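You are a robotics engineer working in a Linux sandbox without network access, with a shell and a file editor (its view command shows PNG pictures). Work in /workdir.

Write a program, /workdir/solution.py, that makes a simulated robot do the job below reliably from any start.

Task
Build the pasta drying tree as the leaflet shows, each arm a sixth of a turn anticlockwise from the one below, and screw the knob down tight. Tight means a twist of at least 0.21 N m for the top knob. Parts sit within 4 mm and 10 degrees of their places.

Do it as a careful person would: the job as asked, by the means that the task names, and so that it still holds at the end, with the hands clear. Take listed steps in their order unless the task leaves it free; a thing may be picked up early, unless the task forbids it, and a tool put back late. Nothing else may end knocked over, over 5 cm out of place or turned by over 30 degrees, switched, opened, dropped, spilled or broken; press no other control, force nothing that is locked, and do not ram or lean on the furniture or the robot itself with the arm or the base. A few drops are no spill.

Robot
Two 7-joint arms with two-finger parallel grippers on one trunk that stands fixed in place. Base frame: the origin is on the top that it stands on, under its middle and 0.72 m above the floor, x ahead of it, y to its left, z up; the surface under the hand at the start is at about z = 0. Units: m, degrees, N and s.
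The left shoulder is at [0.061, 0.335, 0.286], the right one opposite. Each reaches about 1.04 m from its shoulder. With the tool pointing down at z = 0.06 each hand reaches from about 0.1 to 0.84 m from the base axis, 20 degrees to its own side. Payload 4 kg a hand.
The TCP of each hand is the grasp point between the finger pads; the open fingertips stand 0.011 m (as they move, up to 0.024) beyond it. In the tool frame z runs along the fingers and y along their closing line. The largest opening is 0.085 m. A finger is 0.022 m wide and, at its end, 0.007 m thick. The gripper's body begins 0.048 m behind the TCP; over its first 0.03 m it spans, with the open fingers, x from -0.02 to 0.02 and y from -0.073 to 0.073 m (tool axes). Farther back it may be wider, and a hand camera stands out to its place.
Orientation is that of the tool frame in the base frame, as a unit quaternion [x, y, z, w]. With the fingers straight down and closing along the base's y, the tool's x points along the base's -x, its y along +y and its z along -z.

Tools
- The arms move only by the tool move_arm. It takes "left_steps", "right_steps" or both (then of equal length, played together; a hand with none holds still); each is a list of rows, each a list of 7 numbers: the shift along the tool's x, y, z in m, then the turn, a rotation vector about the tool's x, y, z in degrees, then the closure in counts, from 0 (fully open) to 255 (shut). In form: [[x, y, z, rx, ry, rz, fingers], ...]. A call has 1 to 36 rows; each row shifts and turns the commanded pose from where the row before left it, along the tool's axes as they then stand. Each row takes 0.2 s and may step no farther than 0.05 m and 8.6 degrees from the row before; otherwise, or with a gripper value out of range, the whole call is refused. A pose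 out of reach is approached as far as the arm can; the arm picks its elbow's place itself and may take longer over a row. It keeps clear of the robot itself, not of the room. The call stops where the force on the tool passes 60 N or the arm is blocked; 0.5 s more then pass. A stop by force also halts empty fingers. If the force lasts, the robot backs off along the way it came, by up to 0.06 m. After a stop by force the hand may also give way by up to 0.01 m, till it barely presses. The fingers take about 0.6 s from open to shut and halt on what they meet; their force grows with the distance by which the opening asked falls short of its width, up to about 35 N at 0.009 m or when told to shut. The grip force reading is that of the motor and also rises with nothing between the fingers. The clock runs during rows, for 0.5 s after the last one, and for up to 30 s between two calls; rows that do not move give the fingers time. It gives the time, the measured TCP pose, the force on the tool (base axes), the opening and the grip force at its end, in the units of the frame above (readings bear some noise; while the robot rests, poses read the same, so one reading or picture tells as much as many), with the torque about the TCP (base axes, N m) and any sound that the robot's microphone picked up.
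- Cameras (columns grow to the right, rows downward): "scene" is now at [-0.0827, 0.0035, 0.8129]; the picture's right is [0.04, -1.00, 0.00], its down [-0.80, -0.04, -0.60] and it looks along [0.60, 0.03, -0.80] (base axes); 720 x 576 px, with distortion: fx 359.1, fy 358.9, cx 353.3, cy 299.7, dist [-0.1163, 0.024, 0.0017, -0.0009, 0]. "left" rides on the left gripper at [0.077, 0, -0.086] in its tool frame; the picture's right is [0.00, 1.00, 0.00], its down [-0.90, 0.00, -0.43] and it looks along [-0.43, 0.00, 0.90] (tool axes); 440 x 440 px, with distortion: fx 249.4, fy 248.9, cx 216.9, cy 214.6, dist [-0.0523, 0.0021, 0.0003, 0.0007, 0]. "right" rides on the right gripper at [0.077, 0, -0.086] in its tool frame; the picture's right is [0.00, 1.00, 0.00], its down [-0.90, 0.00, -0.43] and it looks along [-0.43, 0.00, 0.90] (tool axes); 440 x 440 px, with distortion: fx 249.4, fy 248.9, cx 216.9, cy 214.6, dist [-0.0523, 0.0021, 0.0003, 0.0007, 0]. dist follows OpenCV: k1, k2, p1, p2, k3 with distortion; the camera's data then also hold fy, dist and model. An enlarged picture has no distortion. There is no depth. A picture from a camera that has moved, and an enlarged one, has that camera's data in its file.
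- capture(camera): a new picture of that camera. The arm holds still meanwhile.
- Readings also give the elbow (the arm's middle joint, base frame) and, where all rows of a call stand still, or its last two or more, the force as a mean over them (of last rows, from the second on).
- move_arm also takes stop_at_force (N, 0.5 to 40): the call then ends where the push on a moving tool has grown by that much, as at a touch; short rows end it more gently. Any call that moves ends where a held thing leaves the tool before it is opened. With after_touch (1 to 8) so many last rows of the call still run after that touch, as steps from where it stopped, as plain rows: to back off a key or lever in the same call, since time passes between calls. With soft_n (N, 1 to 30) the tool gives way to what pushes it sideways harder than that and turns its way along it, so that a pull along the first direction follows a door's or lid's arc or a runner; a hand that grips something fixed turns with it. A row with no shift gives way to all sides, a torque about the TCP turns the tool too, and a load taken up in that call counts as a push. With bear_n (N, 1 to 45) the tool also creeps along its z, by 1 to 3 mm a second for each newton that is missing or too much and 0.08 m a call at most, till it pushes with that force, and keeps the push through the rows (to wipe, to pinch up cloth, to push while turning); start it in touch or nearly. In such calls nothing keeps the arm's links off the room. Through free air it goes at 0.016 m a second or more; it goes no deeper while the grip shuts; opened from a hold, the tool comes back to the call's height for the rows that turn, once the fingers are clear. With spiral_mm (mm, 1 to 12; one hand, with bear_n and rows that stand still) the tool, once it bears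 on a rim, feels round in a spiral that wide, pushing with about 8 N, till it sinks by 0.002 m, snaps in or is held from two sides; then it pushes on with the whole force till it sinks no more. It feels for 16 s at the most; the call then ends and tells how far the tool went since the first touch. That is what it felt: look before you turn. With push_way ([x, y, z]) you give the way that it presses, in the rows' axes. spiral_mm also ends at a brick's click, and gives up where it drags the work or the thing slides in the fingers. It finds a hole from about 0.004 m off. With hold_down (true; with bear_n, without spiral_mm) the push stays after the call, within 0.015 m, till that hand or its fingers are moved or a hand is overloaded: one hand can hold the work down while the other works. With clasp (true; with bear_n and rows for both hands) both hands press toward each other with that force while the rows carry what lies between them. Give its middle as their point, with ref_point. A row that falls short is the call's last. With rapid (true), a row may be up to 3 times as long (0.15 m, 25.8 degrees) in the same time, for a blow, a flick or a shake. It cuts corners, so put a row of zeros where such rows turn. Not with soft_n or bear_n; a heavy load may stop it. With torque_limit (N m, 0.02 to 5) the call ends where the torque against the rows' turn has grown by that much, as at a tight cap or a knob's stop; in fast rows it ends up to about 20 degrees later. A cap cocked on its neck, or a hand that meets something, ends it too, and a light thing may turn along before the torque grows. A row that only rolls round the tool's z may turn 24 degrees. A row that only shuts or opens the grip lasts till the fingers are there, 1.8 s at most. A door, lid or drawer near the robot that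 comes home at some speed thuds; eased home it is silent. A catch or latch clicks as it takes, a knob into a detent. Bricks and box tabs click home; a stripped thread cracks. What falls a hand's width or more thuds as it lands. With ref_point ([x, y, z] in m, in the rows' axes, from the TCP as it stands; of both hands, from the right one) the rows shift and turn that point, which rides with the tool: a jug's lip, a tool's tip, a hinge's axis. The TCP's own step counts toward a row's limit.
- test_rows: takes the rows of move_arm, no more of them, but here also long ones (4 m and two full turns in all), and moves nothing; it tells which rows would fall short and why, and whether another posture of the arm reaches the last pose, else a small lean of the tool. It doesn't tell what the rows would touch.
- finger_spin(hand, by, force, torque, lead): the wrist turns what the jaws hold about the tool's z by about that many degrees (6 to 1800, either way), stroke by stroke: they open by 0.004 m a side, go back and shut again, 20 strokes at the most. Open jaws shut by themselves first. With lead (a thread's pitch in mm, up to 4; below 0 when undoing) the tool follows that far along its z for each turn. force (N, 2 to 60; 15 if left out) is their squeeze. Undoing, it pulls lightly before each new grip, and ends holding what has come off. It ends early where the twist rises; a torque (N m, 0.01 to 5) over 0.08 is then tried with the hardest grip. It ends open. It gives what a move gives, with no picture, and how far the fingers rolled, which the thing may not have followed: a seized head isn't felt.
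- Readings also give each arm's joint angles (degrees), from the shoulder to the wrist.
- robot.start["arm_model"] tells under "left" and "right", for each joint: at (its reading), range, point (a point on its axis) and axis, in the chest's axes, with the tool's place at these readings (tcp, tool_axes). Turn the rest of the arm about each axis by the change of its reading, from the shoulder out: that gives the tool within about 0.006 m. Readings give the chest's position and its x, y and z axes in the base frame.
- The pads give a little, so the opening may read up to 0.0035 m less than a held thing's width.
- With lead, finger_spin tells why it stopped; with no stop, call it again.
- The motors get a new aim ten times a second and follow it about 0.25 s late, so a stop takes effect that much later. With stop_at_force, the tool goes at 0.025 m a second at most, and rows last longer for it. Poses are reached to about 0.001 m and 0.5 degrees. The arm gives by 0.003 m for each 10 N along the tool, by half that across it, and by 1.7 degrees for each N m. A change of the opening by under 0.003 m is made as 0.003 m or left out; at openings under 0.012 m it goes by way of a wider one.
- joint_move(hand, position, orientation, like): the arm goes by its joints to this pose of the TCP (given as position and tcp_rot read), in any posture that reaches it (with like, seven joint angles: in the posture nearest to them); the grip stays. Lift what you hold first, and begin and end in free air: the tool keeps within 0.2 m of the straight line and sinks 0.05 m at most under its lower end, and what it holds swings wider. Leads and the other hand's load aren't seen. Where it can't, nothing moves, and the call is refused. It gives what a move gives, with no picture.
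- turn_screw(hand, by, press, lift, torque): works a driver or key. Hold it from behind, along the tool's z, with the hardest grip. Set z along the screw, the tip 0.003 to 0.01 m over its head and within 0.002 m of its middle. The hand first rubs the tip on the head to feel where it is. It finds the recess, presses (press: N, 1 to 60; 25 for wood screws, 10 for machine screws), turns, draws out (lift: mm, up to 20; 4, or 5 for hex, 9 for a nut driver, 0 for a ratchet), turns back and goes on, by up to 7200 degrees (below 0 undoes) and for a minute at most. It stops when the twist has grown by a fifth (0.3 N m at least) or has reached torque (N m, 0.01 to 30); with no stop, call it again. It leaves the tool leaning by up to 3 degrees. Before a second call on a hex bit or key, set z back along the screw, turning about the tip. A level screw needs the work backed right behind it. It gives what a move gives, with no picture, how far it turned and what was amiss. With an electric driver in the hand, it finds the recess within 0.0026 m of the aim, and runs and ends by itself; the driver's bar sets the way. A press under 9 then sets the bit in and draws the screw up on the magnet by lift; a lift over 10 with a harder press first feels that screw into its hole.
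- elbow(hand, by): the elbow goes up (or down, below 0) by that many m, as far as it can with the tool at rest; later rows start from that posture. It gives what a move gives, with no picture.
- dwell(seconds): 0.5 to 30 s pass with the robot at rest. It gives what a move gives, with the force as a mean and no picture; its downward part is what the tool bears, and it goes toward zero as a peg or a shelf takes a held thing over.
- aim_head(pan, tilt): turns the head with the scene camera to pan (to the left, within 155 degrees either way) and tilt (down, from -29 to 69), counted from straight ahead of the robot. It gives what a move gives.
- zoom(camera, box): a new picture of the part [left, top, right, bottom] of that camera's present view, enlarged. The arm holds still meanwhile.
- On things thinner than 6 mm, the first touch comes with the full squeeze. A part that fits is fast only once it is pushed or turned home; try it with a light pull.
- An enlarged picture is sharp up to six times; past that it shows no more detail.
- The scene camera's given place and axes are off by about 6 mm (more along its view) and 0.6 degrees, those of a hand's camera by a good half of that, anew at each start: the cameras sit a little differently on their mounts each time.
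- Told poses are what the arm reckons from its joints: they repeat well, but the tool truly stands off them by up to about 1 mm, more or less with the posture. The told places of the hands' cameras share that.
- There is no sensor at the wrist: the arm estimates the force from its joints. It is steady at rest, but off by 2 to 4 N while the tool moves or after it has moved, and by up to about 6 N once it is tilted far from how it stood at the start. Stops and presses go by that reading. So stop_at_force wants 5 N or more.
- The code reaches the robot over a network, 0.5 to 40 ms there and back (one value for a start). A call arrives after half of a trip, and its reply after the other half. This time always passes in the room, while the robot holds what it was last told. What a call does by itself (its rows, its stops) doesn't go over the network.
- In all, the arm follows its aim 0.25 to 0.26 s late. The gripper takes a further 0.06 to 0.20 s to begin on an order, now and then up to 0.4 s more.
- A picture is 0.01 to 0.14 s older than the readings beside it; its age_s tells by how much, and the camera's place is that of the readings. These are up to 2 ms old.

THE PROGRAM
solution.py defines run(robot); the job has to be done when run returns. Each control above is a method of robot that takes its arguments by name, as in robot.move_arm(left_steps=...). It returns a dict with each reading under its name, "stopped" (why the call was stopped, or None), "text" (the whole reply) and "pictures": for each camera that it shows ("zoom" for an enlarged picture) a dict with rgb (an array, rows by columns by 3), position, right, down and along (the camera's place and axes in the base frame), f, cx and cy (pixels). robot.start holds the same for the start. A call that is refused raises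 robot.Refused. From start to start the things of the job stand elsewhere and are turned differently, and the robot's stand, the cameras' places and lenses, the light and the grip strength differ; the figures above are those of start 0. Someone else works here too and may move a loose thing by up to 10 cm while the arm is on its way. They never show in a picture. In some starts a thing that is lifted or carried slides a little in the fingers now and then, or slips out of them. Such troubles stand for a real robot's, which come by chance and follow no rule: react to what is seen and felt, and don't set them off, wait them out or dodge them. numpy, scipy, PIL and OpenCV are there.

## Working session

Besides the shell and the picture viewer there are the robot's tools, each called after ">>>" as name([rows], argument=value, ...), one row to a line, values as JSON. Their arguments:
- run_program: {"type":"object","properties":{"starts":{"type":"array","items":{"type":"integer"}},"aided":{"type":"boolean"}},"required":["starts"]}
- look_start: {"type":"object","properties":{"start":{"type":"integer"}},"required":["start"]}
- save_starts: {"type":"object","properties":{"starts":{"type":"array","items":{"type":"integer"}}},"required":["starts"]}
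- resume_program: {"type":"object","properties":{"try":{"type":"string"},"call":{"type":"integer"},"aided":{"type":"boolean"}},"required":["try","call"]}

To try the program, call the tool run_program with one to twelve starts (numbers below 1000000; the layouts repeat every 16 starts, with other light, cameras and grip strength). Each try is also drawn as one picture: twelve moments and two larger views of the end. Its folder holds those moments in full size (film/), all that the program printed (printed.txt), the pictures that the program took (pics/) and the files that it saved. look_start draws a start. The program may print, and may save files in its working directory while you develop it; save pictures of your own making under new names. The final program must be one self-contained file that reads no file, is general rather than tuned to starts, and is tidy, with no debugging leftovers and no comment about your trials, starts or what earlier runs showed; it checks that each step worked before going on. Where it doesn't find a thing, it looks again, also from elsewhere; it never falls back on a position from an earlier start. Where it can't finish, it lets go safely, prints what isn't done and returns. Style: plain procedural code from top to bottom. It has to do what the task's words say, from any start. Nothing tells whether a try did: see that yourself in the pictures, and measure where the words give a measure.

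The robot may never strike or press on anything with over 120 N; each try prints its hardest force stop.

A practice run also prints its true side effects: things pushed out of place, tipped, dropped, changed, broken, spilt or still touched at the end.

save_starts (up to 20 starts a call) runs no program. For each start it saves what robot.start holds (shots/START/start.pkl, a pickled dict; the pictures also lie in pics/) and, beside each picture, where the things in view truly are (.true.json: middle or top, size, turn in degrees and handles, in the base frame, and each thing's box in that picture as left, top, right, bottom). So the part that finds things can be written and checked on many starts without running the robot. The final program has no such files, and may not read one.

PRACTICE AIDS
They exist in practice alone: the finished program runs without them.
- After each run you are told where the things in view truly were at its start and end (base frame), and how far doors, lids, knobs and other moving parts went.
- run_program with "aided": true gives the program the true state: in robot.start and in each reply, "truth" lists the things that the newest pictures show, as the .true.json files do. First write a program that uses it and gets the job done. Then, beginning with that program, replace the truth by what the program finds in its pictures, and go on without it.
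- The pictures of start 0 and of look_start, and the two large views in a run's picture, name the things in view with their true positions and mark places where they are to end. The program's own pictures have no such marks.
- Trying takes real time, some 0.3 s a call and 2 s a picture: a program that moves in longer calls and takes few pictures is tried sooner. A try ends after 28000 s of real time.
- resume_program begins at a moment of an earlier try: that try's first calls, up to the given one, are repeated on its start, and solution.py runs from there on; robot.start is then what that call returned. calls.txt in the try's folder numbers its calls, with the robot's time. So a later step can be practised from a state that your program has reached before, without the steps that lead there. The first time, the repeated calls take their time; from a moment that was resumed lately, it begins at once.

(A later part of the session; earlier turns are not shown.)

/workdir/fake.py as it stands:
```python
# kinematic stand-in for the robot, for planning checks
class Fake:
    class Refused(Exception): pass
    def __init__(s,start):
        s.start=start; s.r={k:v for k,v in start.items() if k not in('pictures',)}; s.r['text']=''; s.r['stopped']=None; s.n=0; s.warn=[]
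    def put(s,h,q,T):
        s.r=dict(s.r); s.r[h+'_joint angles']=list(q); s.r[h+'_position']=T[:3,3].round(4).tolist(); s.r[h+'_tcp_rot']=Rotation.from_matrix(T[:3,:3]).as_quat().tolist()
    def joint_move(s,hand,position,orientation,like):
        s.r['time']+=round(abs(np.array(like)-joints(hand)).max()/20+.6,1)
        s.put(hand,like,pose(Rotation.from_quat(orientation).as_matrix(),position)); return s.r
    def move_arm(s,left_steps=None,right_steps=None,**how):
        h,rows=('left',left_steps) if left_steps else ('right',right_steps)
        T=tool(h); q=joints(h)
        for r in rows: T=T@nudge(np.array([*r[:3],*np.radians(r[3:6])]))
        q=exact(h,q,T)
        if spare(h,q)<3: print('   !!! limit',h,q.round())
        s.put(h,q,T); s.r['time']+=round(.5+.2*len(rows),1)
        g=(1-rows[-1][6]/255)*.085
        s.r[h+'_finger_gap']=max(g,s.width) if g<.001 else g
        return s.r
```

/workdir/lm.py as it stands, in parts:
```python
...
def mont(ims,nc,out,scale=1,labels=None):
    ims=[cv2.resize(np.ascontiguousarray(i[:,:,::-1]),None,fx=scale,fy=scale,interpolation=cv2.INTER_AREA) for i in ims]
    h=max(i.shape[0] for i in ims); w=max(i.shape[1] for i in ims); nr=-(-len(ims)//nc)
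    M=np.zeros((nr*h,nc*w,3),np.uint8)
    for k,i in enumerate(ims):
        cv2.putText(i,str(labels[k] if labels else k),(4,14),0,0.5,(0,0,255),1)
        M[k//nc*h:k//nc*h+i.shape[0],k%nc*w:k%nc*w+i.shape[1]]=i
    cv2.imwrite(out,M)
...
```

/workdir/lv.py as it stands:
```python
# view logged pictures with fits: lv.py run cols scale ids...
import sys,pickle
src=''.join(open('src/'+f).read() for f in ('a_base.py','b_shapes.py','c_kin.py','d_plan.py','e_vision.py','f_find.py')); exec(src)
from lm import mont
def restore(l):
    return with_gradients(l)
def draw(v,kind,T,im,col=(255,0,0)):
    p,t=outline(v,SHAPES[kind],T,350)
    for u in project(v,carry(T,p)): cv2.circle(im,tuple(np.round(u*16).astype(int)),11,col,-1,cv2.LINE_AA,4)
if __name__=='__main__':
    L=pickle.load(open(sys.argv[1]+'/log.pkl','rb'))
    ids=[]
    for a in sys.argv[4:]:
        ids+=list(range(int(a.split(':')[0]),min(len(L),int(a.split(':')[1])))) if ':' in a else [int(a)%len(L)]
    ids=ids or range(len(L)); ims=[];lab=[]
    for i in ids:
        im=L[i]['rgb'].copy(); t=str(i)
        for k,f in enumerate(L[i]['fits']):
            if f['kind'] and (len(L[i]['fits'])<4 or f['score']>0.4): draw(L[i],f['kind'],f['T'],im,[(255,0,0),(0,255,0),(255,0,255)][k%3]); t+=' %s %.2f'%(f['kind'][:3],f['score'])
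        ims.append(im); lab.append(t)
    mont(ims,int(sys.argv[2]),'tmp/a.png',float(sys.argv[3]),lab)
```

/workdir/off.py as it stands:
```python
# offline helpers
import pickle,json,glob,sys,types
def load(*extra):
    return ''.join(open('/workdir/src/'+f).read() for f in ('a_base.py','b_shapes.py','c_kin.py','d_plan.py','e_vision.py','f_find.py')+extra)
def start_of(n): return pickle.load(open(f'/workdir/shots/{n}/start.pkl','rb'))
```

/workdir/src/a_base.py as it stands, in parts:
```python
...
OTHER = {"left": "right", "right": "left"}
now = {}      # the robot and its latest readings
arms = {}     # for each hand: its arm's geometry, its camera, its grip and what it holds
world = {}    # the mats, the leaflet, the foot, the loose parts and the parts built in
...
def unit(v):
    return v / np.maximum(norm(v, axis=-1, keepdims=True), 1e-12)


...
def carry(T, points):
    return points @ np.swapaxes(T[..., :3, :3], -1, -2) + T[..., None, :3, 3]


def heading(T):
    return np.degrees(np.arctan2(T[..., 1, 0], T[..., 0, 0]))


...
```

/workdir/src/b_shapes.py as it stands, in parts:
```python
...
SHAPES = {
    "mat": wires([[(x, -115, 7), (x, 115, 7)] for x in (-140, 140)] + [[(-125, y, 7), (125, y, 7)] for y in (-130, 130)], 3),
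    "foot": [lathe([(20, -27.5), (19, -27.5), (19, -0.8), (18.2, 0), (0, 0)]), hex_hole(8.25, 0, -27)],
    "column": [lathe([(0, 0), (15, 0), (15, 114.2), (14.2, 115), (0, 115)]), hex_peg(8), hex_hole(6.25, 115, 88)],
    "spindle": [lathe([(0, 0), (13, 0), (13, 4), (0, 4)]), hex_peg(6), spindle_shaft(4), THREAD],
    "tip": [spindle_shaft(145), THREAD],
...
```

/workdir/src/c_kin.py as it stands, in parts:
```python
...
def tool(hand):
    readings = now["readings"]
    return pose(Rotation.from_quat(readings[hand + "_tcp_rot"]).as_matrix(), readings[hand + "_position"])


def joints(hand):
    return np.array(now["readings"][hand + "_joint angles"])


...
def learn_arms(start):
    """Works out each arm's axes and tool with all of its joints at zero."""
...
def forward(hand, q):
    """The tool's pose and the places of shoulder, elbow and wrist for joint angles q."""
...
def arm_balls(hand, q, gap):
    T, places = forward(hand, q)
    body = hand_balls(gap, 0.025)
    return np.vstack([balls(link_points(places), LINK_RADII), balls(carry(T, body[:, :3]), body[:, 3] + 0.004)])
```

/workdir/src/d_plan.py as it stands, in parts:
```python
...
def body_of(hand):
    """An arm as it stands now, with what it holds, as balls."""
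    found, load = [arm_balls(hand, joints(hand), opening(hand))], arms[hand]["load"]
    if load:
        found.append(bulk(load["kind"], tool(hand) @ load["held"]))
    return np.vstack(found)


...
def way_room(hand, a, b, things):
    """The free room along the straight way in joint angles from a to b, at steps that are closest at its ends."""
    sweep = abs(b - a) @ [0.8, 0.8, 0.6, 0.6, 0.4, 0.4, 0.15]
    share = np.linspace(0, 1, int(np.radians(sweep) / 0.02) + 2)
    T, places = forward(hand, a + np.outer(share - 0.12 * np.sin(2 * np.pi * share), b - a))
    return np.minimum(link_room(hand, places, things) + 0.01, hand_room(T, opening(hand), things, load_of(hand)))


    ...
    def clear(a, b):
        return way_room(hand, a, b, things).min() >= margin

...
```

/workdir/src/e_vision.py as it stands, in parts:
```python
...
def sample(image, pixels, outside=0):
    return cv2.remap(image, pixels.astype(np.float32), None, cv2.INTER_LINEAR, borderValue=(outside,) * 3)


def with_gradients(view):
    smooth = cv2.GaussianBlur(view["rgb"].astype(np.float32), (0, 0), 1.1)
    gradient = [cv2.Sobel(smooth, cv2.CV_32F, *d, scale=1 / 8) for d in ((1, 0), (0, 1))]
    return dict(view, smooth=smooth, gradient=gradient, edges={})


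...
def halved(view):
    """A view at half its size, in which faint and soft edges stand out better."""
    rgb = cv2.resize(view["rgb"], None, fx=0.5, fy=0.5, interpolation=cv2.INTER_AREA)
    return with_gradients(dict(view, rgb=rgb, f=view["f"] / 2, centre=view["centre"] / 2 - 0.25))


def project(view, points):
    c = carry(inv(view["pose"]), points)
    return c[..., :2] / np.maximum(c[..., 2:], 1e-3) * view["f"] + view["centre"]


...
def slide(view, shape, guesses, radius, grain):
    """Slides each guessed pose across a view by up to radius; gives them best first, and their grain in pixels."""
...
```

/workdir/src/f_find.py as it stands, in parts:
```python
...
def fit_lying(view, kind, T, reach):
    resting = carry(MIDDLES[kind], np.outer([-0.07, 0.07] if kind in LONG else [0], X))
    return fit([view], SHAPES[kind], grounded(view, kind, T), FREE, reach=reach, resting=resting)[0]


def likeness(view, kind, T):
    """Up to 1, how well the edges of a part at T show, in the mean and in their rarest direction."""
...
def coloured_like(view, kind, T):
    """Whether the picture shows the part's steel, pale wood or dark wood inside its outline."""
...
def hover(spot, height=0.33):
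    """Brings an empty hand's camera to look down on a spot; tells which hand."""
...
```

```bash
cd /workdir; grep -v identify runs/018_start32/trace.txt | cut -c1-170 | head -120
```

```text
[13 6] hover left [0.5 0.4 0. ]
[33 31] hover right [ 0.54 -0.18  0.  ]
[47 55] hover left [0.52 0.11 0.  ]
[50 55] survey done
[57 68] close_on left column grip 0 gap 0.0296 toolz [ 0.21  0.   -0.98] F [-2.5, 1.7, -0.4]
[59 69] check_load #43 left 0.89 [-11.9   7.9  53.5] lean 103.5 head 146.5
[64 77] check_load #44 left 0.82 [-13.2   9.1  53.1] lean 101.9 head 147.5
[64 77] sight_seat #44 column tip 0.81 moved [-0.2 -1.   0. ] lean 0.0 head 0.1 aim 0.0
[68 81] lower left rest 0.1 gap 0.0296 F [1.5, 4.2, -2.6] 
[71 83] look_on_tree #45 column 0.48 [-0.3  0.6 -0.6] lean 2.5 head 4.4
[71 83] add_next_part === 1 column cpu 48
[78 93] close_on left spindle grip 0 gap 0.0120 toolz [ 0.21 -0.18 -0.96] F [-1.3, -0.6, 2.8]
[81 95] check_load #47 left 0.79 [-19.1   0.6  66.6] lean 102.7 head 179.3
[86 103] check_load #48 left 0.81 [-19.1   0.2  66.6] lean 102.6 head -179.7
[86 103] sight_seat #48 spindle tip 0.87 moved [0.1 0.3 0. ] lean 0.0 head -0.0 aim -0.0
[89 107] lower left rest 0.1 gap 0.0120 F [1.6, 4.4, -2.5] 
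[92 109] look_on_tree #49 spindle 0.52 [-0.  -0.2 -0.2] lean 0.0 head -0.7
[92 109] add_next_part === 2 spindle cpu 49
[100 119] close_on right arm grip 0 gap 0.0276 toolz [-0.72  0.31 -0.62] F [1.1, -3.8, 0.6]
[103 121] check_load #51 right 0.77 [12.1 -4.6 18.8] lean 128.4 head 160.4
[107 131] check_load #52 right 0.79 [12.  -4.2 18.9] lean 128.2 head 160.5
[107 131] sight_seat #52 arm tip 0.57 moved [0.4 0.2 0. ] lean 0.0 head -0.0 aim 0.8
[110 140] lower right rest -0.3 gap 0.0276 F [2.4, 0.1, 0.8] 
[113 143] look_on_tree #53 arm 0.67 [0.7 0.2 0.9] lean 3.9 head -0.2
[113 143] add_next_part === 3 arm cpu 50
[126 164] close_on left ring grip 0 gap 0.0231 toolz [ 0.38  0.69 -0.62] F [-1.7, 0.8, 1.1]
[128 166] check_load #55 left 0.64 [ -6.  -13.9  19.3] lean 125.6 head 63.7
[133 173] check_load #56 left 0.58 [ -6.2 -13.9  19. ] lean 125.2 head 63.6
[133 173] sight_seat #56 ring tip 0.59 moved [ 0.1 -0.4  0. ] lean 0.0 head -0.0 aim 0.0
[136 182] lower left rest -0.7 gap 0.0231 F [-1.6, 1.9, 1.6] 
[139 184] look_on_tree #57 ring 0.75 [ 0.1 -0.2  0.7] lean 3.4 head 0.6
[139 184] add_next_part === 4 ring cpu 52
[149 203] close_on right arm grip 1 gap 0.0100 toolz [ 0.  0. -1.] F [0.2, -3.3, 0.8]
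[161 229] check_load #59 right 0.74 [100.1  -0.5  20.1] lean 179.6 head 0.2
[164 233] close_on left arm grip 0 gap 0.0276 toolz [ 0.27 -0.26 -0.93] F [0.4, 1.0, -1.8]
[167 236] check_load #60 left 0.76 [-11.9   4.3  19.3] lean 128.3 head -20.5
[167 236] hand_over done
[172 247] check_load #61 left 0.82 [-11.7   4.3  19.3] lean 128.2 head -20.2
[172 247] sight_seat #61 arm tip 0.65 moved [-0.   0.5  0. ] lean 0.0 head -0.0 aim 0.3
[175 256] lower left rest -0.0 gap 0.0276 F [1.4, 1.4, -0.5] 
[178 258] look_on_tree #62 arm 0.64 [ 0.4 -0.3  2. ] lean 5.3 head -0.3
[178 258] add_next_part === 5 arm cpu 54
[185 268] close_on left ring grip 0 gap 0.0231 toolz [ 0.38 -0.69 -0.62] F [1.9, 1.6, -4.5]
[189 271] check_load #64 left 0.66 [-8.5 13.1 19. ] lean 125.5 head -54.7
[191 274] check_load #65 left 0.62 [-7.1 13.8 18.4] lean 125.4 head -64.4
[191 274] sight_seat #65 ring tip 0.60 moved [ 2.2 -1.   0. ] lean 0.0 head -0.0 aim 0.0
[194 282] lower left rest -0.6 gap 0.0231 F [4.0, 3.1, -1.4] 
[197 285] look_on_tree #66 ring 0.79 [-1.2  0.6  1. ] lean 5.1 head -1.2
[197 285] add_next_part === 6 ring cpu 56
[203 295] close_on right arm grip 1 gap 0.0100 toolz [ 0.  0. -1.] F [-0.3, -1.3, -0.2]
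[212 311] check_load #68 right 0.71 [100.3   0.6  20.4] lean 179.5 head 179.9
[215 316] close_on left arm grip 0 gap 0.0276 toolz [-0.06 -0.59 -0.81] F [0.5, 3.4, -1.5]
[218 318] check_load #69 left 0.74 [-12.8  -2.3  19.6] lean 128.6 head 10.9
[218 318] hand_over done
[220 324] refused joint_move it found no way there; nothing moved
[225 334] check_load #70 left 0.77 [-12.9  -2.3  20. ] lean 128.4 head 11.0
[225 334] sight_seat #70 arm tip 0.61 moved [-0.1 -0.8  0. ] lean 0.0 head -0.0 aim 0.2
[228 341] lower left rest -0.1 gap 0.0272 F [-2.2, 1.0, 5.0] 
[231 344] look_on_tree #71 arm 0.71 [0.4 1.1 2.6] lean 5.5 head -0.4
[231 344] add_next_part === 7 arm cpu 57
[246 371] close_on left ring grip 0 gap 0.0231 toolz [ 0.31 -0.72 -0.62] F [0.0, 2.3, -2.5]
[250 374] check_load #73 left 0.66 [-8.4 11.3 19.9] lean 126.1 head -53.8
[253 379] check_load #74 left 0.61 [-8.8 11.2 19.8] lean 125.6 head -54.1
[253 379] sight_seat #74 ring tip 0.60 moved [2.1 1.7 0. ] lean 0.0 head 0.0 aim 0.0
[256 386] lower left rest -0.3 gap 0.0231 F [3.2, 2.3, -2.3] 
[259 389] look_on_tree #75 ring 0.77 [-2.5 -0.2  0.9] lean 5.9 head -0.0
[259 389] add_next_part === 8 ring cpu 60
[268 404] close_on left arm grip 0 gap 0.0276 toolz [ 0.77 -0.18 -0.62] F [-0.3, 0.0, -3.3]
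[270 405] check_load #77 left 0.75 [12.2 -2.2 17.9] lean 128.4 head 170.3
[273 414] check_load #78 left 0.76 [12.3 -1.9 18.2] lean 128.4 head 170.0
[273 414] sight_seat #78 arm tip 0.57 moved [ 0.1 -0.3  0. ] lean 0.0 head 0.0 aim -0.2
[276 420] lower left rest 0.8 gap 0.0276 F [0.2, 3.3, -0.7] 
[279 422] look_on_tree #79 arm 0.69 [3.4 4.4 1.4] lean 3.8 head -0.3
[279 422] add_next_part === 9 arm cpu 61
[287 434] close_on left ring grip 0 gap 0.0231 toolz [ 0.52 -0.59 -0.62] F [0.1, 2.0, -0.7]
[289 435] check_load #81 left 0.68 [-11.3  11.5  19.4] lean 126.0 head -44.7
[292 441] check_load #82 left 0.61 [-9.6 13.1 19.1] lean 126.1 head -55.7
[292 441] sight_seat #82 ring tip 0.52 moved [-4.8 -1.1  0. ] lean 0.0 head 0.0 aim 0.0
[295 446] lower left rest -0.9 gap 0.0231 F [2.3, 3.3, -0.7] 
[298 449] look_on_tree #83 ring 0.74 [-0.7  0.2  1.2] lean 4.5 head 2.3
[298 449] add_next_part === 10 ring cpu 62
[305 459] close_on right arm grip 1 gap 0.0100 toolz [ 0.  0. -1.] F [-0.2, -1.3, 1.1]
[319 486] check_load #85 right 0.73 [99.2 -0.4 20.6] lean 179.5 head 179.7
[322 489] close_on left arm grip 0 gap 0.0276 toolz [ 0.43 -0.87 -0.23] F [0.0, 1.9, -4.8]
[325 492] check_load #86 left 0.71 [ 13.    4.4 -19. ] lean 52.6 head -160.0
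[325 492] hand_over done
[331 502] check_load #87 left 0.75 [12.9 -4.4 19.3] lean 128.1 head 160.9
[331 502] sight_seat #87 arm tip 0.65 moved [ 0.1 -0.2  0. ] lean 0.0 head 0.0 aim -0.2
[334 507] lower left rest 0.9 gap 0.0272 F [-1.5, 0.2, -0.3] 
[337 510] look_on_tree #88 arm 0.68 [ 0.5 -0.1  2.4] lean 3.9 head -0.4
[337 510] add_next_part === 11 arm cpu 64
[344 521] close_on left ring grip 0 gap 0.0231 toolz [ 0.02  0.34 -0.94] F [1.9, -0.4, -0.6]
[346 522] check_load #90 left 0.58 [-1.1 13.8 18. ] lean 125.0 head -90.4
[351 531] check_load #91 left 0.59 [-0.2 14.  17.7] lean 124.8 head -93.3
[351 531] sight_seat #91 ring tip 0.69 moved [0.2 0.2 0. ] lean 0.0 head 0.0 aim 0.0
[355 538] lower left rest 0.3 gap 0.0231 F [-0.3, 2.6, 1.5] 
[358 540] look_on_tree #92 ring 0.78 [0.1 0.  1.1] lean 3.9 head 0.8
[358 540] add_next_part === 12 ring cpu 65
[365 551] close_on right arm grip 2 gap 0.0276 toolz [-0.  0. -1.] F [-1.2, 0.2, 1.0]
[372 567] check_load #94 right 0.76 [-1.6 -0.5 25.4] lean 179.7 head -159.9
[375 571] close_on left arm grip 1 gap 0.0100 toolz [ 0.55 -0.27 -0.79] F [1.9, 0.1, -2.4]
[378 573] check_load #95 left 0.87 [123.3  13.4  13.2] lean 132.9 head 10.6
[378 573] hand_over done
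[386 593] check_load #96 left 0.66 [121.2  13.7  12.5] lean 133.9 head 10.8
[391 599] close_on right arm grip 0 gap 0.0276 toolz [0.29 0.96 0.04] F [3.6, -2.0, -0.3]
[394 601] check_load #97 right 0.72 [ 11.5  -4.4 -17.1] lean 52.3 head 160.5
[394 601] hand_over done
[401 616] check_load #98 right 0.74 [11.7  4.1 17. ] lean 127.7 head -161.6
[401 616] sight_seat #98 arm tip 0.58 moved [ 0.8 -0.4  0. ] lean 0.0 head 0.0 aim -0.2
[405 622] lower right rest 0.4 gap 0.0276 F [4.7, -1.4, 3.1] 
[408 624] look_on_tree #99 arm 0.78 [ 0.  -0.4  1.7] lean 4.0 head -0.3
[408 624] add_next_part === 13 arm cpu 70
[414 632] close_on left knob grip 0 gap 0.0312 toolz [-0. -0. -1.] F [0.2, 1.4, -1.0]
[417 634] check_load #101 left 0.79 [ 0.1  0.3 35. ] lean 179.7 head -102.3
[423 646] check_load #102 left 0.82 [-0.1  0.2 35.3] lean 179.6 head -105.0
[423 646] sight_seat #102 knob tip 0.45 moved [0.8 0.  0. ] lean 0.0 head -0.0 aim 0.0
[428 651] lower left rest 5.4 gap 0.0312 F [0.6, 0.9, -0.7] stopped in row 2 (left hand): the force on the tool changed 
[428 651] add_next_part === 14 knob cpu 71
[429 715] spin_knob 1080 0.25 ['fingers rolled: 840.0', 'strokes: 6']
[430 775] spin_knob 1080 0.25 ['fingers rolled: 720.0', 'strokes: 5']
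```

```bash
cd /workdir && for s in 38 45; do grep -v identify runs/018_start$s/trace.txt | cut -c1-170 | head -16; done
```

```text
[13 7] hover left [0.49 0.27 0.  ]
[31 31] hover right [ 0.45 -0.35  0.  ]
[45 55] hover left [ 0.47 -0.04  0.  ]
[55 66] hover right [ 0.39 -0.22  0.  ]
[63 76] hover left [0.35 0.22 0.  ]
[72 87] hover right [ 0.63 -0.54  0.  ]
[80 96] hover right [ 0.27 -0.54  0.  ]
[88 106] hover right [ 0.19 -0.3   0.  ]
[96 115] hover left [0.63 0.5  0.  ]
[99 115] survey done
[107 132] close_on right column grip 0 gap 0.0299 toolz [ 0.41 -0.01 -0.91] F [-2.0, -0.9, 2.4]
[109 134] check_load #80 right 0.93 [-12.8  -6.   64.4] lean 114.2 head -153.0
[110 137] refused joint_move it found no way there; nothing moved
[115 146] check_load #81 right 0.85 [-16.7  -6.6  64.6] lean 115.1 head -157.8
[115 146] sight_seat #81 column tip 0.85 moved [-0.1  0.2  0. ] lean 0.0 head 0.3 aim 0.0
[118 149] lower right rest -0.1 gap 0.0296 F [-1.6, -2.5, 3.5] 
[13 7] hover left [0.24 0.57 0.  ]
[32 31] hover right [ 0.25 -0.05  0.  ]
[47 56] hover left [0.24 0.26 0.  ]
[56 67] hover left [0.12 0.64 0.  ]
[65 78] hover right [0.12 0.04 0.  ]
[74 90] hover left [0.4  0.32 0.  ]
[87 107] refused joint_move it found no way there; nothing moved
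[87 107] refused joint_move it found no way there; nothing moved
[88 108] refused joint_move it found no way there; nothing moved
[88 108] !! travel a move was refused (it found no way there; nothing moved)
[99 137] hover left [0.4  0.76 0.  ]
[110 150] hover right [ 0.36 -0.28  0.  ]
[118 159] hover left [0.   0.72 0.  ]
[124 159] survey done
[130 178] close_on left column grip 0 gap 0.0296 toolz [ 0.06 -0.25 -0.97] F [1.3, -1.5, 0.7]
[132 179] check_load #91 left 0.87 [-14.5   5.1  57.8] lean 92.2 head 163.1
```

View /workdir/runs/018_start32/film.png

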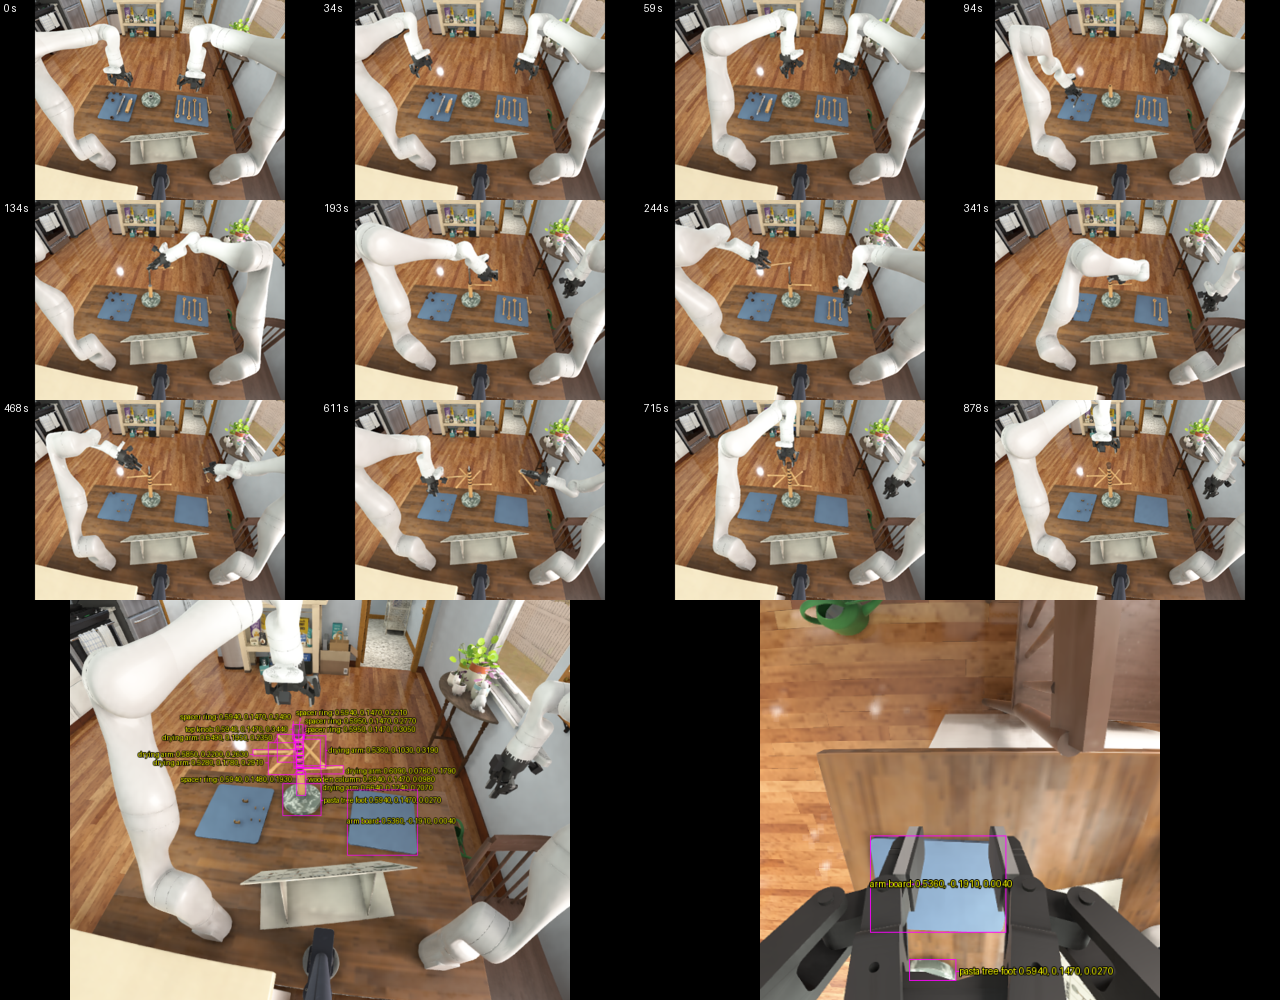

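```bash
cd /workdir && tail -12 runs/018_start32/trace.txt | cut -c1-170; echo; grep -A9 -m1 'lower' runs/018_start33/trace.txt | grep look_on; grep -B3 -A6 '!!' runs/018_start33/trace.txt | cut -c1-150|head -50; tail -9 runs/018_start33/trace.txt | cut -c1-170;  for s in 38 45; do grep  look_on_tree runs/018_start$s/trace.txt | cut -c1-170 | head -4; done
```

```text
[431 775] STOP finger_spin the twist at the wrist rose to the torque asked for
[431 842] spin_knob 1080 0.25 ['fingers rolled: 688.0', 'strokes: 6', 'stopped: the twist at the wrist rose to the torque asked for']
[432 842] STOP finger_spin the twist at the wrist rose to the torque asked for
[432 856] spin_knob 90 0.31 ['fingers rolled: 29.0', 'strokes: 2', 'stopped: the twist at the wrist rose to the torque asked for']
[435 858] look_on_tree #103 knob 0.89 [-0.7  0.2 -0.6] lean 1.1 head -1.1
[437 861] hover left [0.59 0.15 0.33]
[438 861] arm_offsets #104 [7.5 6.5 3.3]
[441 865] look_on_tree #105 knob 0.87 [-0.5  0.4 -0.9] lean 1.1 head 0.4
[445 869] close_on left knob grip 0 gap 0.0316 toolz [-0.  0. -1.] F [1.5, 0.6, -0.4]
[446 869] STOP move_arm stopped in row 8 (left hand): the torque grew by the amount asked; the commanded pose is now the measured one
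[450 878] hover left [0.59 0.15 0.33]
[451 878] arm_offsets #106 [ 2.   2.6  0.9 -2.5]

[63 75] look_on_tree #38 column 0.64 [ 1.8 -1.7 -0.5] lean 0.7 head 1.2
[85 100] look_on_tree #42 spindle 0.48 [-0.2 -0.3  0. ] lean 2.0 head -1.3
[85 100] look_on_tree #42 spindle 0.48 [-0.2 -0.3  0. ] lean 2.0 head -1.3
[85 100] add_next_part === 2 spindle cpu 41
[91 114] identify #43 0.00 None 
[91 114] !! pick the arm is not where it was
[95 123] hover right [ 0.42 -0.15  0.  ]
[97 123] identify #45 0.67 arm [ 410.3 -154.3   15. ] lean 0.0 head 10.5
[98 123] identify #46 0.76 arm [ 399.7 -200.4   15. ] lean 0.0 head -3.3
[98 123] survey done
[101 133] identify #47 0.77 arm [ 399.8 -200.6   15. ] lean 0.0 head -3.4
[104 138] close_on right arm grip 0 gap 0.0275 toolz [-0.72  0.31 -0.62] F [-0.4, 0.7, 1.4]
--
[115 155] look_on_tree #50 arm 0.67 [ 0.5 -0.4  1. ] lean 3.7 head -0.5
[115 155] add_next_part === 3 arm cpu 48
[118 158] identify #51 0.66 ring [531.7 249.7  10.9] lean 20.6 head 27.6
[123 164] !! close_on the fingers did not close on the ring
[126 171] hover left [0.53 0.25 0.  ]
[128 171] identify #53 0.85 ring [498.1 200.4   7. ] lean 0.0 head 46.8
[128 171] survey done
[131 177] identify #54 0.81 ring [498.3 199.7   7. ] lean 0.0 head 44.2
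[134 181] close_on left ring grip 0 gap 0.0232 toolz [-0.37 -0.7  -0.62] F [-0.1, -0.4, 1.6]
[137 183] check_load #55 left 0.61 [ 8.5  5.1 19.5] lean 126.0 head -151.8
[139 185] check_load #56 left 0.60 [ 2.9  2.1 19.7] lean 145.7 head -148.0
[139 185] !! sight_seat the ring has shifted in the fingers
[140 186] survey done
[150 206] check_load #57 left 0.56 [ 5.  -0.2 17.6] lean 134.8 head -158.3
[153 210] close_on right ring grip 0 gap 0.0248 toolz [-0.32  0.93 -0.16] F [-3.2, -0.9, -0.5]
[156 212] check_load #58 right 0.73 [  7.1 -14.4 -13. ] lean 61.6 head 124.7
[156 212] hand_over done
[160 222] check_load #59 right 0.72 [ 7.6 14.5 12.4] lean 118.3 head -122.5
[429 827] STOP finger_spin the twist at the wrist rose to the torque asked for
[429 839] spin_knob 90 0.31 ['fingers rolled: 18.0', 'strokes: 2', 'stopped: the twist at the wrist rose to the torque asked for']
[432 841] look_on_tree #105 knob 0.77 [ 0.3 -0.2 -0.6] lean 0.2 head 0.4
[434 844] hover left [0.45 0.08 0.33]
[435 844] arm_offsets #106 [ 5.6  4.5  3.5  1.5 -0.2  1.5]
[438 847] look_on_tree #107 knob 0.86 [ 0.4 -0.4 -0.2] lean 0.2 head 0.7
[442 852] close_on left knob grip 0 gap 0.0316 toolz [-0. -0. -1.] F [0.1, 0.4, 0.6]
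[447 859] hover left [0.45 0.08 0.33]
[448 859] arm_offsets #108 [ 2.7  1.9  0.5 -1.  -3.  -1.1]
[121 152] look_on_tree #82 column 0.34 None
[123 152] look_on_tree #83 column 0.35 None
[143 194] look_on_tree #93 column 0.33 None
[145 194] look_on_tree #94 column 0.34 None
```

```bash
cd /workdir && cat > lv2.py <<'EOF'
# lv2.py cols scale run:id ... ; draws fits (kind None -> given kind by @kind)
import sys,pickle
from lv import *
ims=[];lab=[];C={}
for a in sys.argv[3:]:
    a,_,kd=a.partition('@'); r,i=a.split(':')
    if r not in C: C[r]=pickle.load(open(f'runs/{r}/log.pkl','rb'))
    l=C[r][int(i)]; im=l['rgb'].copy(); t=a[4:]
    for k,f in enumerate(l['fits']):
        kk=f['kind'] or kd
        if kk and kk!='-' and kd!='-' and f['T'] is not None: draw(l,kk,f['T'],im,[(255,0,0),(0,255,0),(255,0,255)][k%3]); t+=' %s %.2f'%(kk[:3],f['score'])
    ims.append(im); lab.append(t)
mont(ims,int(sys.argv[1]),'tmp/a.png',float(sys.argv[2]),lab)
EOF
python3 lv2.py 4 0.75 018_start38:82@column 018_start45:93@column 018_start32:45@column 018_start33:42@spindle 018_start33:43 018_start33:51 018_start33:55 018_start33:56
```

```text
(no output)
```

View /workdir/tmp/a.png

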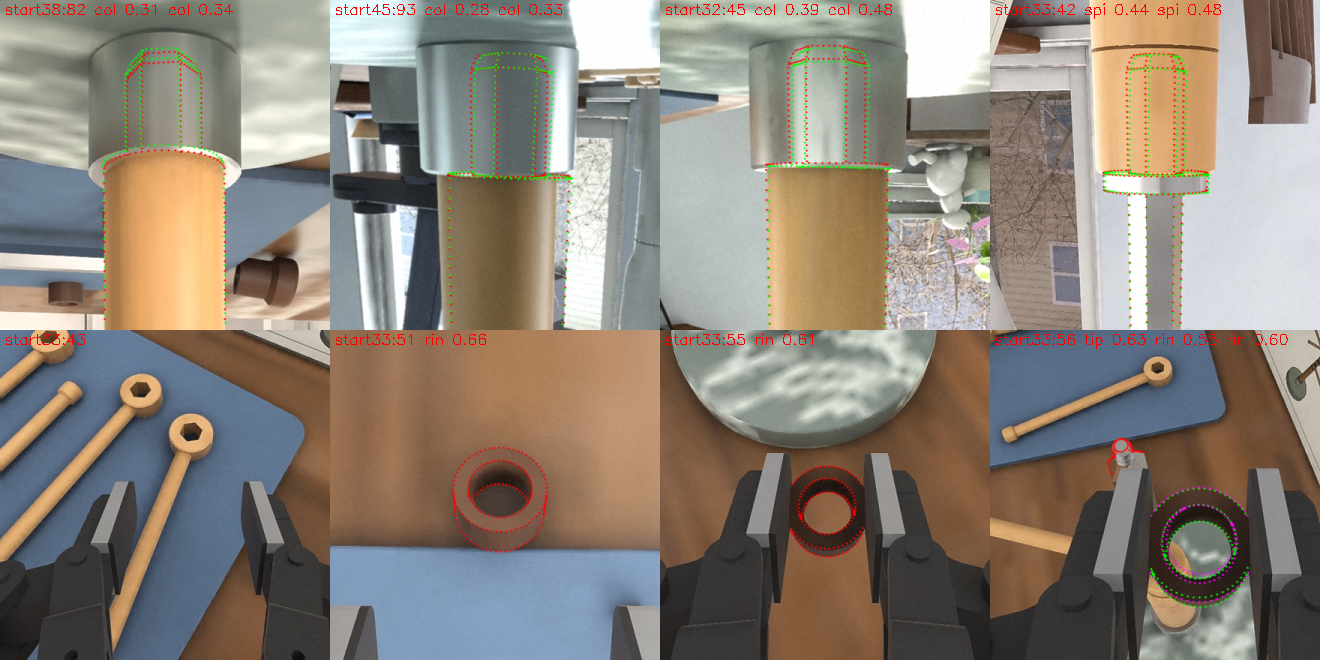

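```bash
cd /workdir && cat > tmp/q1.py <<'EOF'
import sys; sys.path.insert(0,'/workdir')
from off import *
exec(load('g_job.py','h_top.py'))
np.set_printoptions(precision=3,suppress=True,linewidth=200)
for run in ('018_start32','018_start38','018_start45'):
    C=pickle.load(open(f'runs/{run}/calls.pkl','rb')); S=pickle.load(open(f'runs/{run}/states.pkl','rb'))
    w,a,st=pickle.loads(S[0]); learn_arms(st)
    last=None;n=0
    for c in C:
        if c[0] is None:
            h=c[2]['hand']; q0=np.array(last[h+'_joint angles']); q1=np.array(c[2]['like'])
            if n<4: print(run,last['time'],h,q0.round(),q1.round(),'\n    ',forward(h,q0)[0][:3,3],forward(h,q1)[0][:3,3],'elbow',forward(h,q1)[1][1],'other',last[OTHER[h]+'_position'],last[OTHER[h]+'_elbow'])
            n+=1
        elif 'left_position' in c[3]: last=c[3]
    print(run,n)
print(arms['left']['limits'])
C=pickle.load(open(f'runs/018_start33/calls.pkl','rb'))
for c in C:
    if c[0] and 118<=c[0]<=123: print(c[0],c[1],c[3]['time'],c[3].get('left_position'),c[3].get('left_finger_gap'),c[3].get('left_force'),c[3]['stopped'])
EOF
python3 tmp/q1.py; grep identify runs/018_start33/trace.txt | grep arm | head -8
```

```text
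018_start32 324.3 left [ 36.  35.   1.  57. 123. -34. -90.] [ 41.  35.   1.  59.  98.   7. -94.] 
     [ 0.63  -0.261  0.519] [ 0.744 -0.197  0.588] elbow [0.247 0.175 0.63 ] other [0.3906, -0.4519, 0.2617] [0.1031, -0.4238, 0.694]
018_start32 1
018_start38 137.3 right [  36.   50.  -14.   70. -112.   -8.   60.] [ 21.  47.  -7.  72. -88.  44.  27.] 
     [0.683 0.254 0.249] [0.661 0.202 0.324] elbow [ 0.349 -0.222  0.571] other [0.5895, 0.4266, 0.32] [0.229, 0.3378, 0.671]
018_start38 894.1 left [ 57.  21. -18.  78.  12.  94. -25.] [ 79.  42. -40.  49.  26.  96. -48.] 
     [ 0.231 -0.024  0.335] [ 0.017 -0.234  0.33 ] elbow [0.121 0.061 0.603] other [0.2061, -0.4749, 0.3303] [-0.0189, -0.262, 0.6931]
018_start38 896.3 left [ 68.  31. -29.  64.  18.  95. -36.] [ 79.  42. -40.  49.  26.  96. -48.] 
     [ 0.145 -0.146  0.334] [ 0.017 -0.234  0.33 ] elbow [0.121 0.061 0.603] other [0.2062, -0.4748, 0.3303] [-0.0189, -0.262, 0.6931]
018_start38 896.3 left [ 68.  31. -29.  64.  18.  95. -36.] [ 73.  36. -35.  56.  22.  96. -43.] 
     [ 0.145 -0.146  0.334] [ 0.083 -0.196  0.333] elbow [0.139 0.096 0.626] other [0.2062, -0.4748, 0.3303] [-0.0189, -0.262, 0.6931]
018_start38 4
018_start45 106.9 left [ 25.  -2. -24.  81.  10.  81. -15.] [ 64.  -6. -30.  62.  21.  86.   4.] 
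     [0.357 0.068 0.476] [ 0.122 -0.074  0.651] elbow [0.046 0.373 0.704] other [0.1543, 0.0401, 0.3301] [0.0831, -0.2602, 0.7001]
018_start45 106.9 left [ 25.  -2. -24.  81.  10.  81. -15.] [ 49.  -4. -23.  72.  16.  84.  -6.] 
     [0.357 0.068 0.476] [ 0.258 -0.03   0.563] elbow [0.045 0.357 0.706] other [0.1543, 0.0401, 0.3301] [0.0831, -0.2602, 0.7001]
018_start45 108.4 left [ 40.  -3. -20.  76.  13.  83. -10.] [ 49.  -4. -23.  72.  16.  84.  -6.] 
     [0.314 0.013 0.518] [ 0.258 -0.03   0.563] elbow [0.045 0.357 0.706] other [0.1543, 0.0401, 0.33] [0.0831, -0.2602, 0.7001]
018_start45 3
[[-175.  175.]
 [-126.  126.]
 [-175.  175.]
 [   2.  145.]
 [-175.  175.]
 [-117.  117.]
 [-175.  175.]]
[34 30] identify #27 0.79 arm [ 410.8 -154.2   15. ] lean 0.0 head 10.3
[35 30] identify #28 0.70 arm [ 577.4 -254.2   15. ] lean 0.0 head 176.6
[36 30] identify #29 0.74 arm [ 395.2 -286.5   15. ] lean 0.0 head -3.4
[37 30] identify #30 0.70 arm [ 600.1 -373.7   11.4] lean 22.2 head 168.6
[38 30] identify #31 0.66 arm [ 601.4 -197.9   16.2] lean 3.5 head 57.9
[39 30] identify #32 0.76 arm [ 400.2 -200.6   15. ] lean 0.0 head -3.3
[97 123] identify #45 0.67 arm [ 410.3 -154.3   15. ] lean 0.0 head 10.5
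[98 123] identify #46 0.76 arm [ 399.7 -200.4   15. ] lean 0.0 head -3.3Traceback (most recent call last):
  File "/workdir/tmp/q1.py", line 19, in <module>
    if c[0] and 118<=c[0]<=123: print(c[0],c[1],c[3]['time'],c[3].get('left_position'),c[3].get('left_finger_gap'),c[3].get('left_force'),c[3]['stopped'])
                                                ~~~~^^^^^^^^
KeyError: 'time'
```

```bash
cd /workdir && cat >> off.py <<'EOF'
def at_call(g,run,call):
    """restore program state into namespace g just before call+1"""
    C=pickle.load(open(f'/workdir/runs/{run}/calls.pkl','rb')); S=pickle.load(open(f'/workdir/runs/{run}/states.pkl','rb'))
    st=pickle.loads(S[min(S)])[2]; w,a,_=pickle.loads(S[call]); g['world'].clear(); g['world'].update(w); g['arms'].update(a)
    r=[c[3] for c in C if c[0] and c[0]<=call and 'left_position' in c[3]]
    g['now']['readings']=r[-1] if r else st
    g['now']['robot']=types.SimpleNamespace(start=st)
    return C,st
def calls(run,a,b,hand=None):
    for c in pickle.load(open(f'/workdir/runs/{run}/calls.pkl','rb')):
        if c[0] and a<=c[0]<=b:
            h=hand or c[2].get('hand') or c[2].get('camera') or ('left' if 'left_steps' in c[2] else 'right')
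            r=c[3]; print(c[0],c[1],h,r.get('time',''),r.get(h+'_position',''),r.get(h+'_finger_gap',''),r.get(h+'_force',''),(r.get('stopped') or '')[:70])
EOF
cat > tmp/q1.py <<'EOF'
import sys; sys.path.insert(0,'/workdir')
from off import *
exec(load('g_job.py','h_top.py'))
np.set_printoptions(precision=3,suppress=True,linewidth=200)
calls('018_start33',118,123)
calls('018_start45',83,90)
C,st=at_call(globals(),'018_start45',87)
for q in ([ 25,-2,-24,81,10,81,-15],[40,-3,-20,76,13,83,-10],[49,-4,-23,72,16,84,-6],[64,-6,-30,62,21,86,4]):
    b=arm_balls('left',np.array(q,float),.085); o=body_of('right'); d=cdist(b[:,:3],o[:,:3])-b[:,3:]-o[:,3]; i,j=np.unravel_index(d.argmin(),d.shape); print(d.min(),i,j,b[i],o[j])
    f=world['fixed']; d=cdist(b[5:,:3],f[:,:3])-b[5:,3:]-f[:,3]; print('   fixed',d.min())
C,st=at_call(globals(),'018_start38',[c[0] for c in pickle.load(open('runs/018_start38/calls.pkl','rb')) if c[0] and c[3].get('time',0)>896][0])
for q in ([68,31,-29,64,18,95,-36],[73,36,-35,56,22,96,-43],[79,42,-40,49,26,96,-48]):
    b=arm_balls('left',np.array(q,float),.085); o=body_of('right'); d=cdist(b[:,:3],o[:,:3])-b[:,3:]-o[:,3]; i,j=np.unravel_index(d.argmin(),d.shape); print(d.min(),i,j,b[i],o[j])
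    f=world['fixed']; d=cdist(b[5:,:3],f[:,:3])-b[5:,3:]-f[:,3]; print('   fixed',d.min())
# the failed look at the arm
L=pickle.load(open('runs/018_start33/log.pkl','rb')); l=L[43]; at_call(globals(),'018_start33',90)
v=with_gradients(l); small=halved(v)
for kind,g in l['cands']:
    P,sc=slide(small,SHAPES[kind],g,.012,.0008)
    for T in P:
        T2=fit_lying(small,kind,fit_lying(small,kind,T,1.5+sc),2.); print(T[:3,3],T2[:3,3],heading(T2),likeness(small,kind,T2),coloured_like(v,kind,T2))
EOF
python3 tmp/q1.py
```

```text
118 zoom left     
119 move_arm left 159.8 [0.5314, 0.2674, 0.0532] 0.0413 [1.8, 0.7, 1.9] 
120 move_arm left 161.3 [0.5315, 0.2548, 0.0321] 0.0413 [0.1, -0.7, 0.9] 
121 move_arm left 162.4 [0.5315, 0.2549, 0.0322] 0.0 [0.0, -0.7, 0.9] 
122 move_arm left 163.5 [0.5315, 0.2549, 0.0322] 0.0413 [0.1, -0.7, 0.9] 
123 move_arm left 164.4 [0.5315, 0.293, 0.1028] 0.0413 [-0.7, -0.7, -1.3] 
83 zoom left     
84 zoom left     
85 zoom left     
86 move_arm left 102.5 [0.3781, 0.3047, 0.3296] 0.0852 [1.3, -0.6, 0.6] 
87 joint_move left 106.9 [0.3565, 0.0679, 0.4759] 0.0852 [1.0, 0.6, 0.5] 
88 joint_move left 108.4 [0.3136, 0.0135, 0.5185] 0.0852 [0.4, 1.2, 0.1] 
89 move_arm left 110.7 [0.3133, 0.014, 0.5945] 0.0852 [0.9, -0.6, 0.5] 
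90 move_arm left 111.5 [0.3135, 0.014, 0.5943] 0.0852 [0.9, -0.7, 0.2] 
0.03344868534335187 187 13 [0.277 0.092 0.68  0.046] [0.155 0.04  0.64  0.06 ]
   fixed 0.17563182333529292
-0.0083726817344794 189 13 [0.243 0.055 0.677 0.046] [0.155 0.04  0.64  0.06 ]
   fixed 0.1702293629311193
-0.04729525696647065 198 13 [0.17  0.051 0.634 0.007] [0.155 0.04  0.64  0.06 ]
   fixed 0.11858387512741007
-0.02765932206877122 72 11 [ 0.16  -0.053  0.668  0.004] [ 0.131 -0.06   0.66   0.055]
   fixed 0.04580106072350522
0.032025138667466535 13 6 [ 0.118 -0.179  0.64   0.06 ] [-0.009 -0.272  0.635  0.065]
   fixed 0.03467647653356526
-0.023838266527672222 13 6 [ 0.069 -0.208  0.647  0.06 ] [-0.009 -0.272  0.635  0.065]
   fixed 0.04387431040124441
-0.08225844824681902 13 6 [ 0.017 -0.237  0.635  0.06 ] [-0.009 -0.272  0.635  0.065]
   fixed 0.036136930523247915
[ 0.41  -0.153  0.015] [ 0.41  -0.154  0.015] 10.674635307738068 0.8031476884671439 False
[ 0.41  -0.155  0.015] [ 0.41  -0.154  0.015] 10.678420854765008 0.8022401317386368 False
[ 0.41  -0.153  0.015] [ 0.41  -0.154  0.015] 10.671966798399165 0.8032043180413024 False
```

```bash
cd /workdir && cat > tmp/q1.py <<'EOF'
import sys; sys.path.insert(0,'/workdir')
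from off import *
exec(load('g_job.py','h_top.py'))
np.set_printoptions(precision=2,suppress=True,linewidth=200)
import collections
for run in ('018_start32','018_start33','018_start38','018_start45'):
    L=pickle.load(open(f'runs/{run}/log.pkl','rb')); R=collections.defaultdict(list); W=collections.defaultdict(list)
    for i,l in enumerate(L[:110]):
        if l['hand'] and l['f']<300:
            v=with_gradients(l); c=np.log(v['smooth'].reshape(-1,3)+4); W[l['hand']].append(np.median(c[c[:,0]-c[:,2]>.3],0))
        for f in l['fits']:
            if 'cands' in l and f['kind'] and f['score']>.55:
                v=with_gradients(l); kind,T=f['kind'],f['T']
                points, _, one, two = np.concatenate([s["edges"] for s in SHAPES[kind]], 1)
                inner = project(v, carry(T, points - 0.0015 * unit(one + two)))
                r,g,b=np.median(np.log(sample(v["smooth"], inner[None])[0] + 4), 0) - l['wood']
                R[kind].append((r-b,g))
    print(run,{h:np.array(w)[:6,1].round(2).tolist() for h,w in W.items()})
    for k,x in R.items(): x=np.array(x); print('  ',k,len(x),'warm',x[:,0].min().round(2),x[:,0].max().round(2),'green',x[:,1].min().round(2),x[:,1].max().round(2))
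EOF
python3 tmp/q1.py 2>&1 | sed 's/\([0-9]\.[0-9][0-9]\)[0-9]*/\1/g'
```

```text
018_start32 {'left': [4.82, 4.98, 5.11, 4.96, 4.98, 4.96], 'right': [4.90, 4.90, 4.94]}
   column 2 warm -0.33 -0.28 green 0.37 0.53
   spindle 2 warm -0.81 -0.73 green 0.04 0.23
   ring 10 warm -0.31 -0.12 green -0.47 -0.09
   arm 12 warm -0.32 -0.04 green 0.33 0.49
   foot 1 warm -0.61 -0.61 green 0.38 0.38
   knob 2 warm -0.1 -0.08 green -0.36 -0.17
018_start33 {'left': [4.88, 5.01, 5.05, 5.0, 4.88, 4.96], 'right': [4.94, 4.92, 4.80, 4.92]}
   column 2 warm -0.31 -0.23 green 0.34 0.41
   ring 12 warm -0.32 -0.06 green -0.67 0.09
   knob 2 warm -0.12 -0.02 green -0.53 -0.33
   arm 14 warm -0.41 -0.0 green 0.12 0.73
   foot 1 warm -0.64 -0.64 green 0.22 0.22
   spindle 1 warm -0.76 -0.76 green 0.08 0.08
018_start38 {'left': [4.76, 4.82, 4.94, 4.76, 4.90, 5.0], 'right': [4.61, 4.65, 4.63, 4.63, 4.46, 4.46]}
   column 2 warm -0.09 -0.05 green 0.21 0.44
   ring 5 warm -0.21 -0.13 green -0.56 -0.33
   arm 6 warm -0.11 0.01 green 0.24 0.62
   foot 1 warm -0.6 -0.6 green 0.5 0.5
   knob 1 warm -0.06 -0.06 green -0.37 -0.37
018_start45 {'left': [4.86, 4.92, 4.90, 4.71, 4.88, 4.76], 'right': [4.76, 4.90, 4.80, 4.82, 4.65, 4.82]}
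   column 2 warm -0.13 -0.11 green 0.49 0.54
   spindle 1 warm -0.75 -0.75 green 0.14 0.14
   ring 11 warm -0.34 -0.02 green -0.59 -0.03
   foot 1 warm -0.64 -0.64 green 0.32 0.32
   arm 6 warm -0.14 -0.01 green 0.2 0.59
   knob 1 warm -0.13 -0.13 green -0.12 -0.12
```

```bash
cd /workdir && cat > tmp/q1.py <<'EOF'
import sys; sys.path.insert(0,'/workdir')
from off import *
exec(load('g_job.py','h_top.py')); exec(open('fake.py').read())
np.set_printoptions(precision=2,suppress=True,linewidth=200)
C,st=at_call(globals(),'018_start45',86)
print(tool('left')[:3,3],tool('right')[:3,3],world['middle'],joints('right'))
f=Fake(st); f.r=dict(now['readings']); f.width=0; now['robot']=f
_o=options
def options(hand,paths,*a,**k):
    q,c=_o(hand,paths,*a,**k); print('options',hand,len(c),np.isfinite(c).sum()); return q,c
_f=find_way
def find_way(hand,goal,things):
    w=_f(hand,goal,things); print('way',hand,forward(hand,goal)[0][:3,3],goal,None if w is None else len(w),[way_room(hand,q,q,things).min() for q in (joints(hand),goal)]); return w
for spot in ([0.,-0.28,0],[0.,-0.08,0],[-0.05,-0.15,0]):
    at_call(globals(),'018_start45',86); f.r=dict(now['readings']); now['robot']=f
    try: print(spot,hover(np.array(spot)))
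    except Setback as e: print(spot,e)
EOF
python3 tmp/q1.py 2>&1 | sed 's/\([0-9]\.[0-9][0-9][0-9]\)[0-9]*/\1/g;s/np.float64//g'
```

```text
[0.38 0.3  0.33] [0.15 0.04 0.33] [0.24 0.26 0.  ] [ 75.9  10.    0.5  91.1  -0.1  78.8 104.6]
options left 72 10
options right 72 24
way right [ 0.12 -0.21  0.3 ] [103.36 -14.45  43.71 120.35  -0.53  87.33 148.05] 2 [(0.055), (0.043)]
way right [ 0.12 -0.21  0.3 ] [103.36 -14.45  43.71 120.35  -0.53  87.33 148.05] 2 [(0.055), (0.043)]
[0.0, -0.28, 0] right
options left 72 11
options right 72 26
way right [ 0.14 -0.08  0.3 ] [ 53.08   2.7    0.1  108.87 -16.04  81.15 131.3 ] 2 [(0.055), (0.103)]
way right [ 0.14 -0.08  0.3 ] [ 53.08   2.7    0.1  108.87 -16.04  81.15 131.3 ] 2 [(0.055), (0.103)]
[0.0, -0.08, 0] right
options left 72 16
options right 72 35
way right [-0.02 -0.17  0.33] [ 83.4  -18.77 -21.08 115.56  -6.71  82.09  47.49] 3 [(0.055), (0.049)]
way right [-0.02 -0.17  0.33] [ 83.4  -18.77 -21.08 115.56  -6.71  82.09  47.49] 3 [(0.055), (0.049)]
[-0.05, -0.15, 0] right
```

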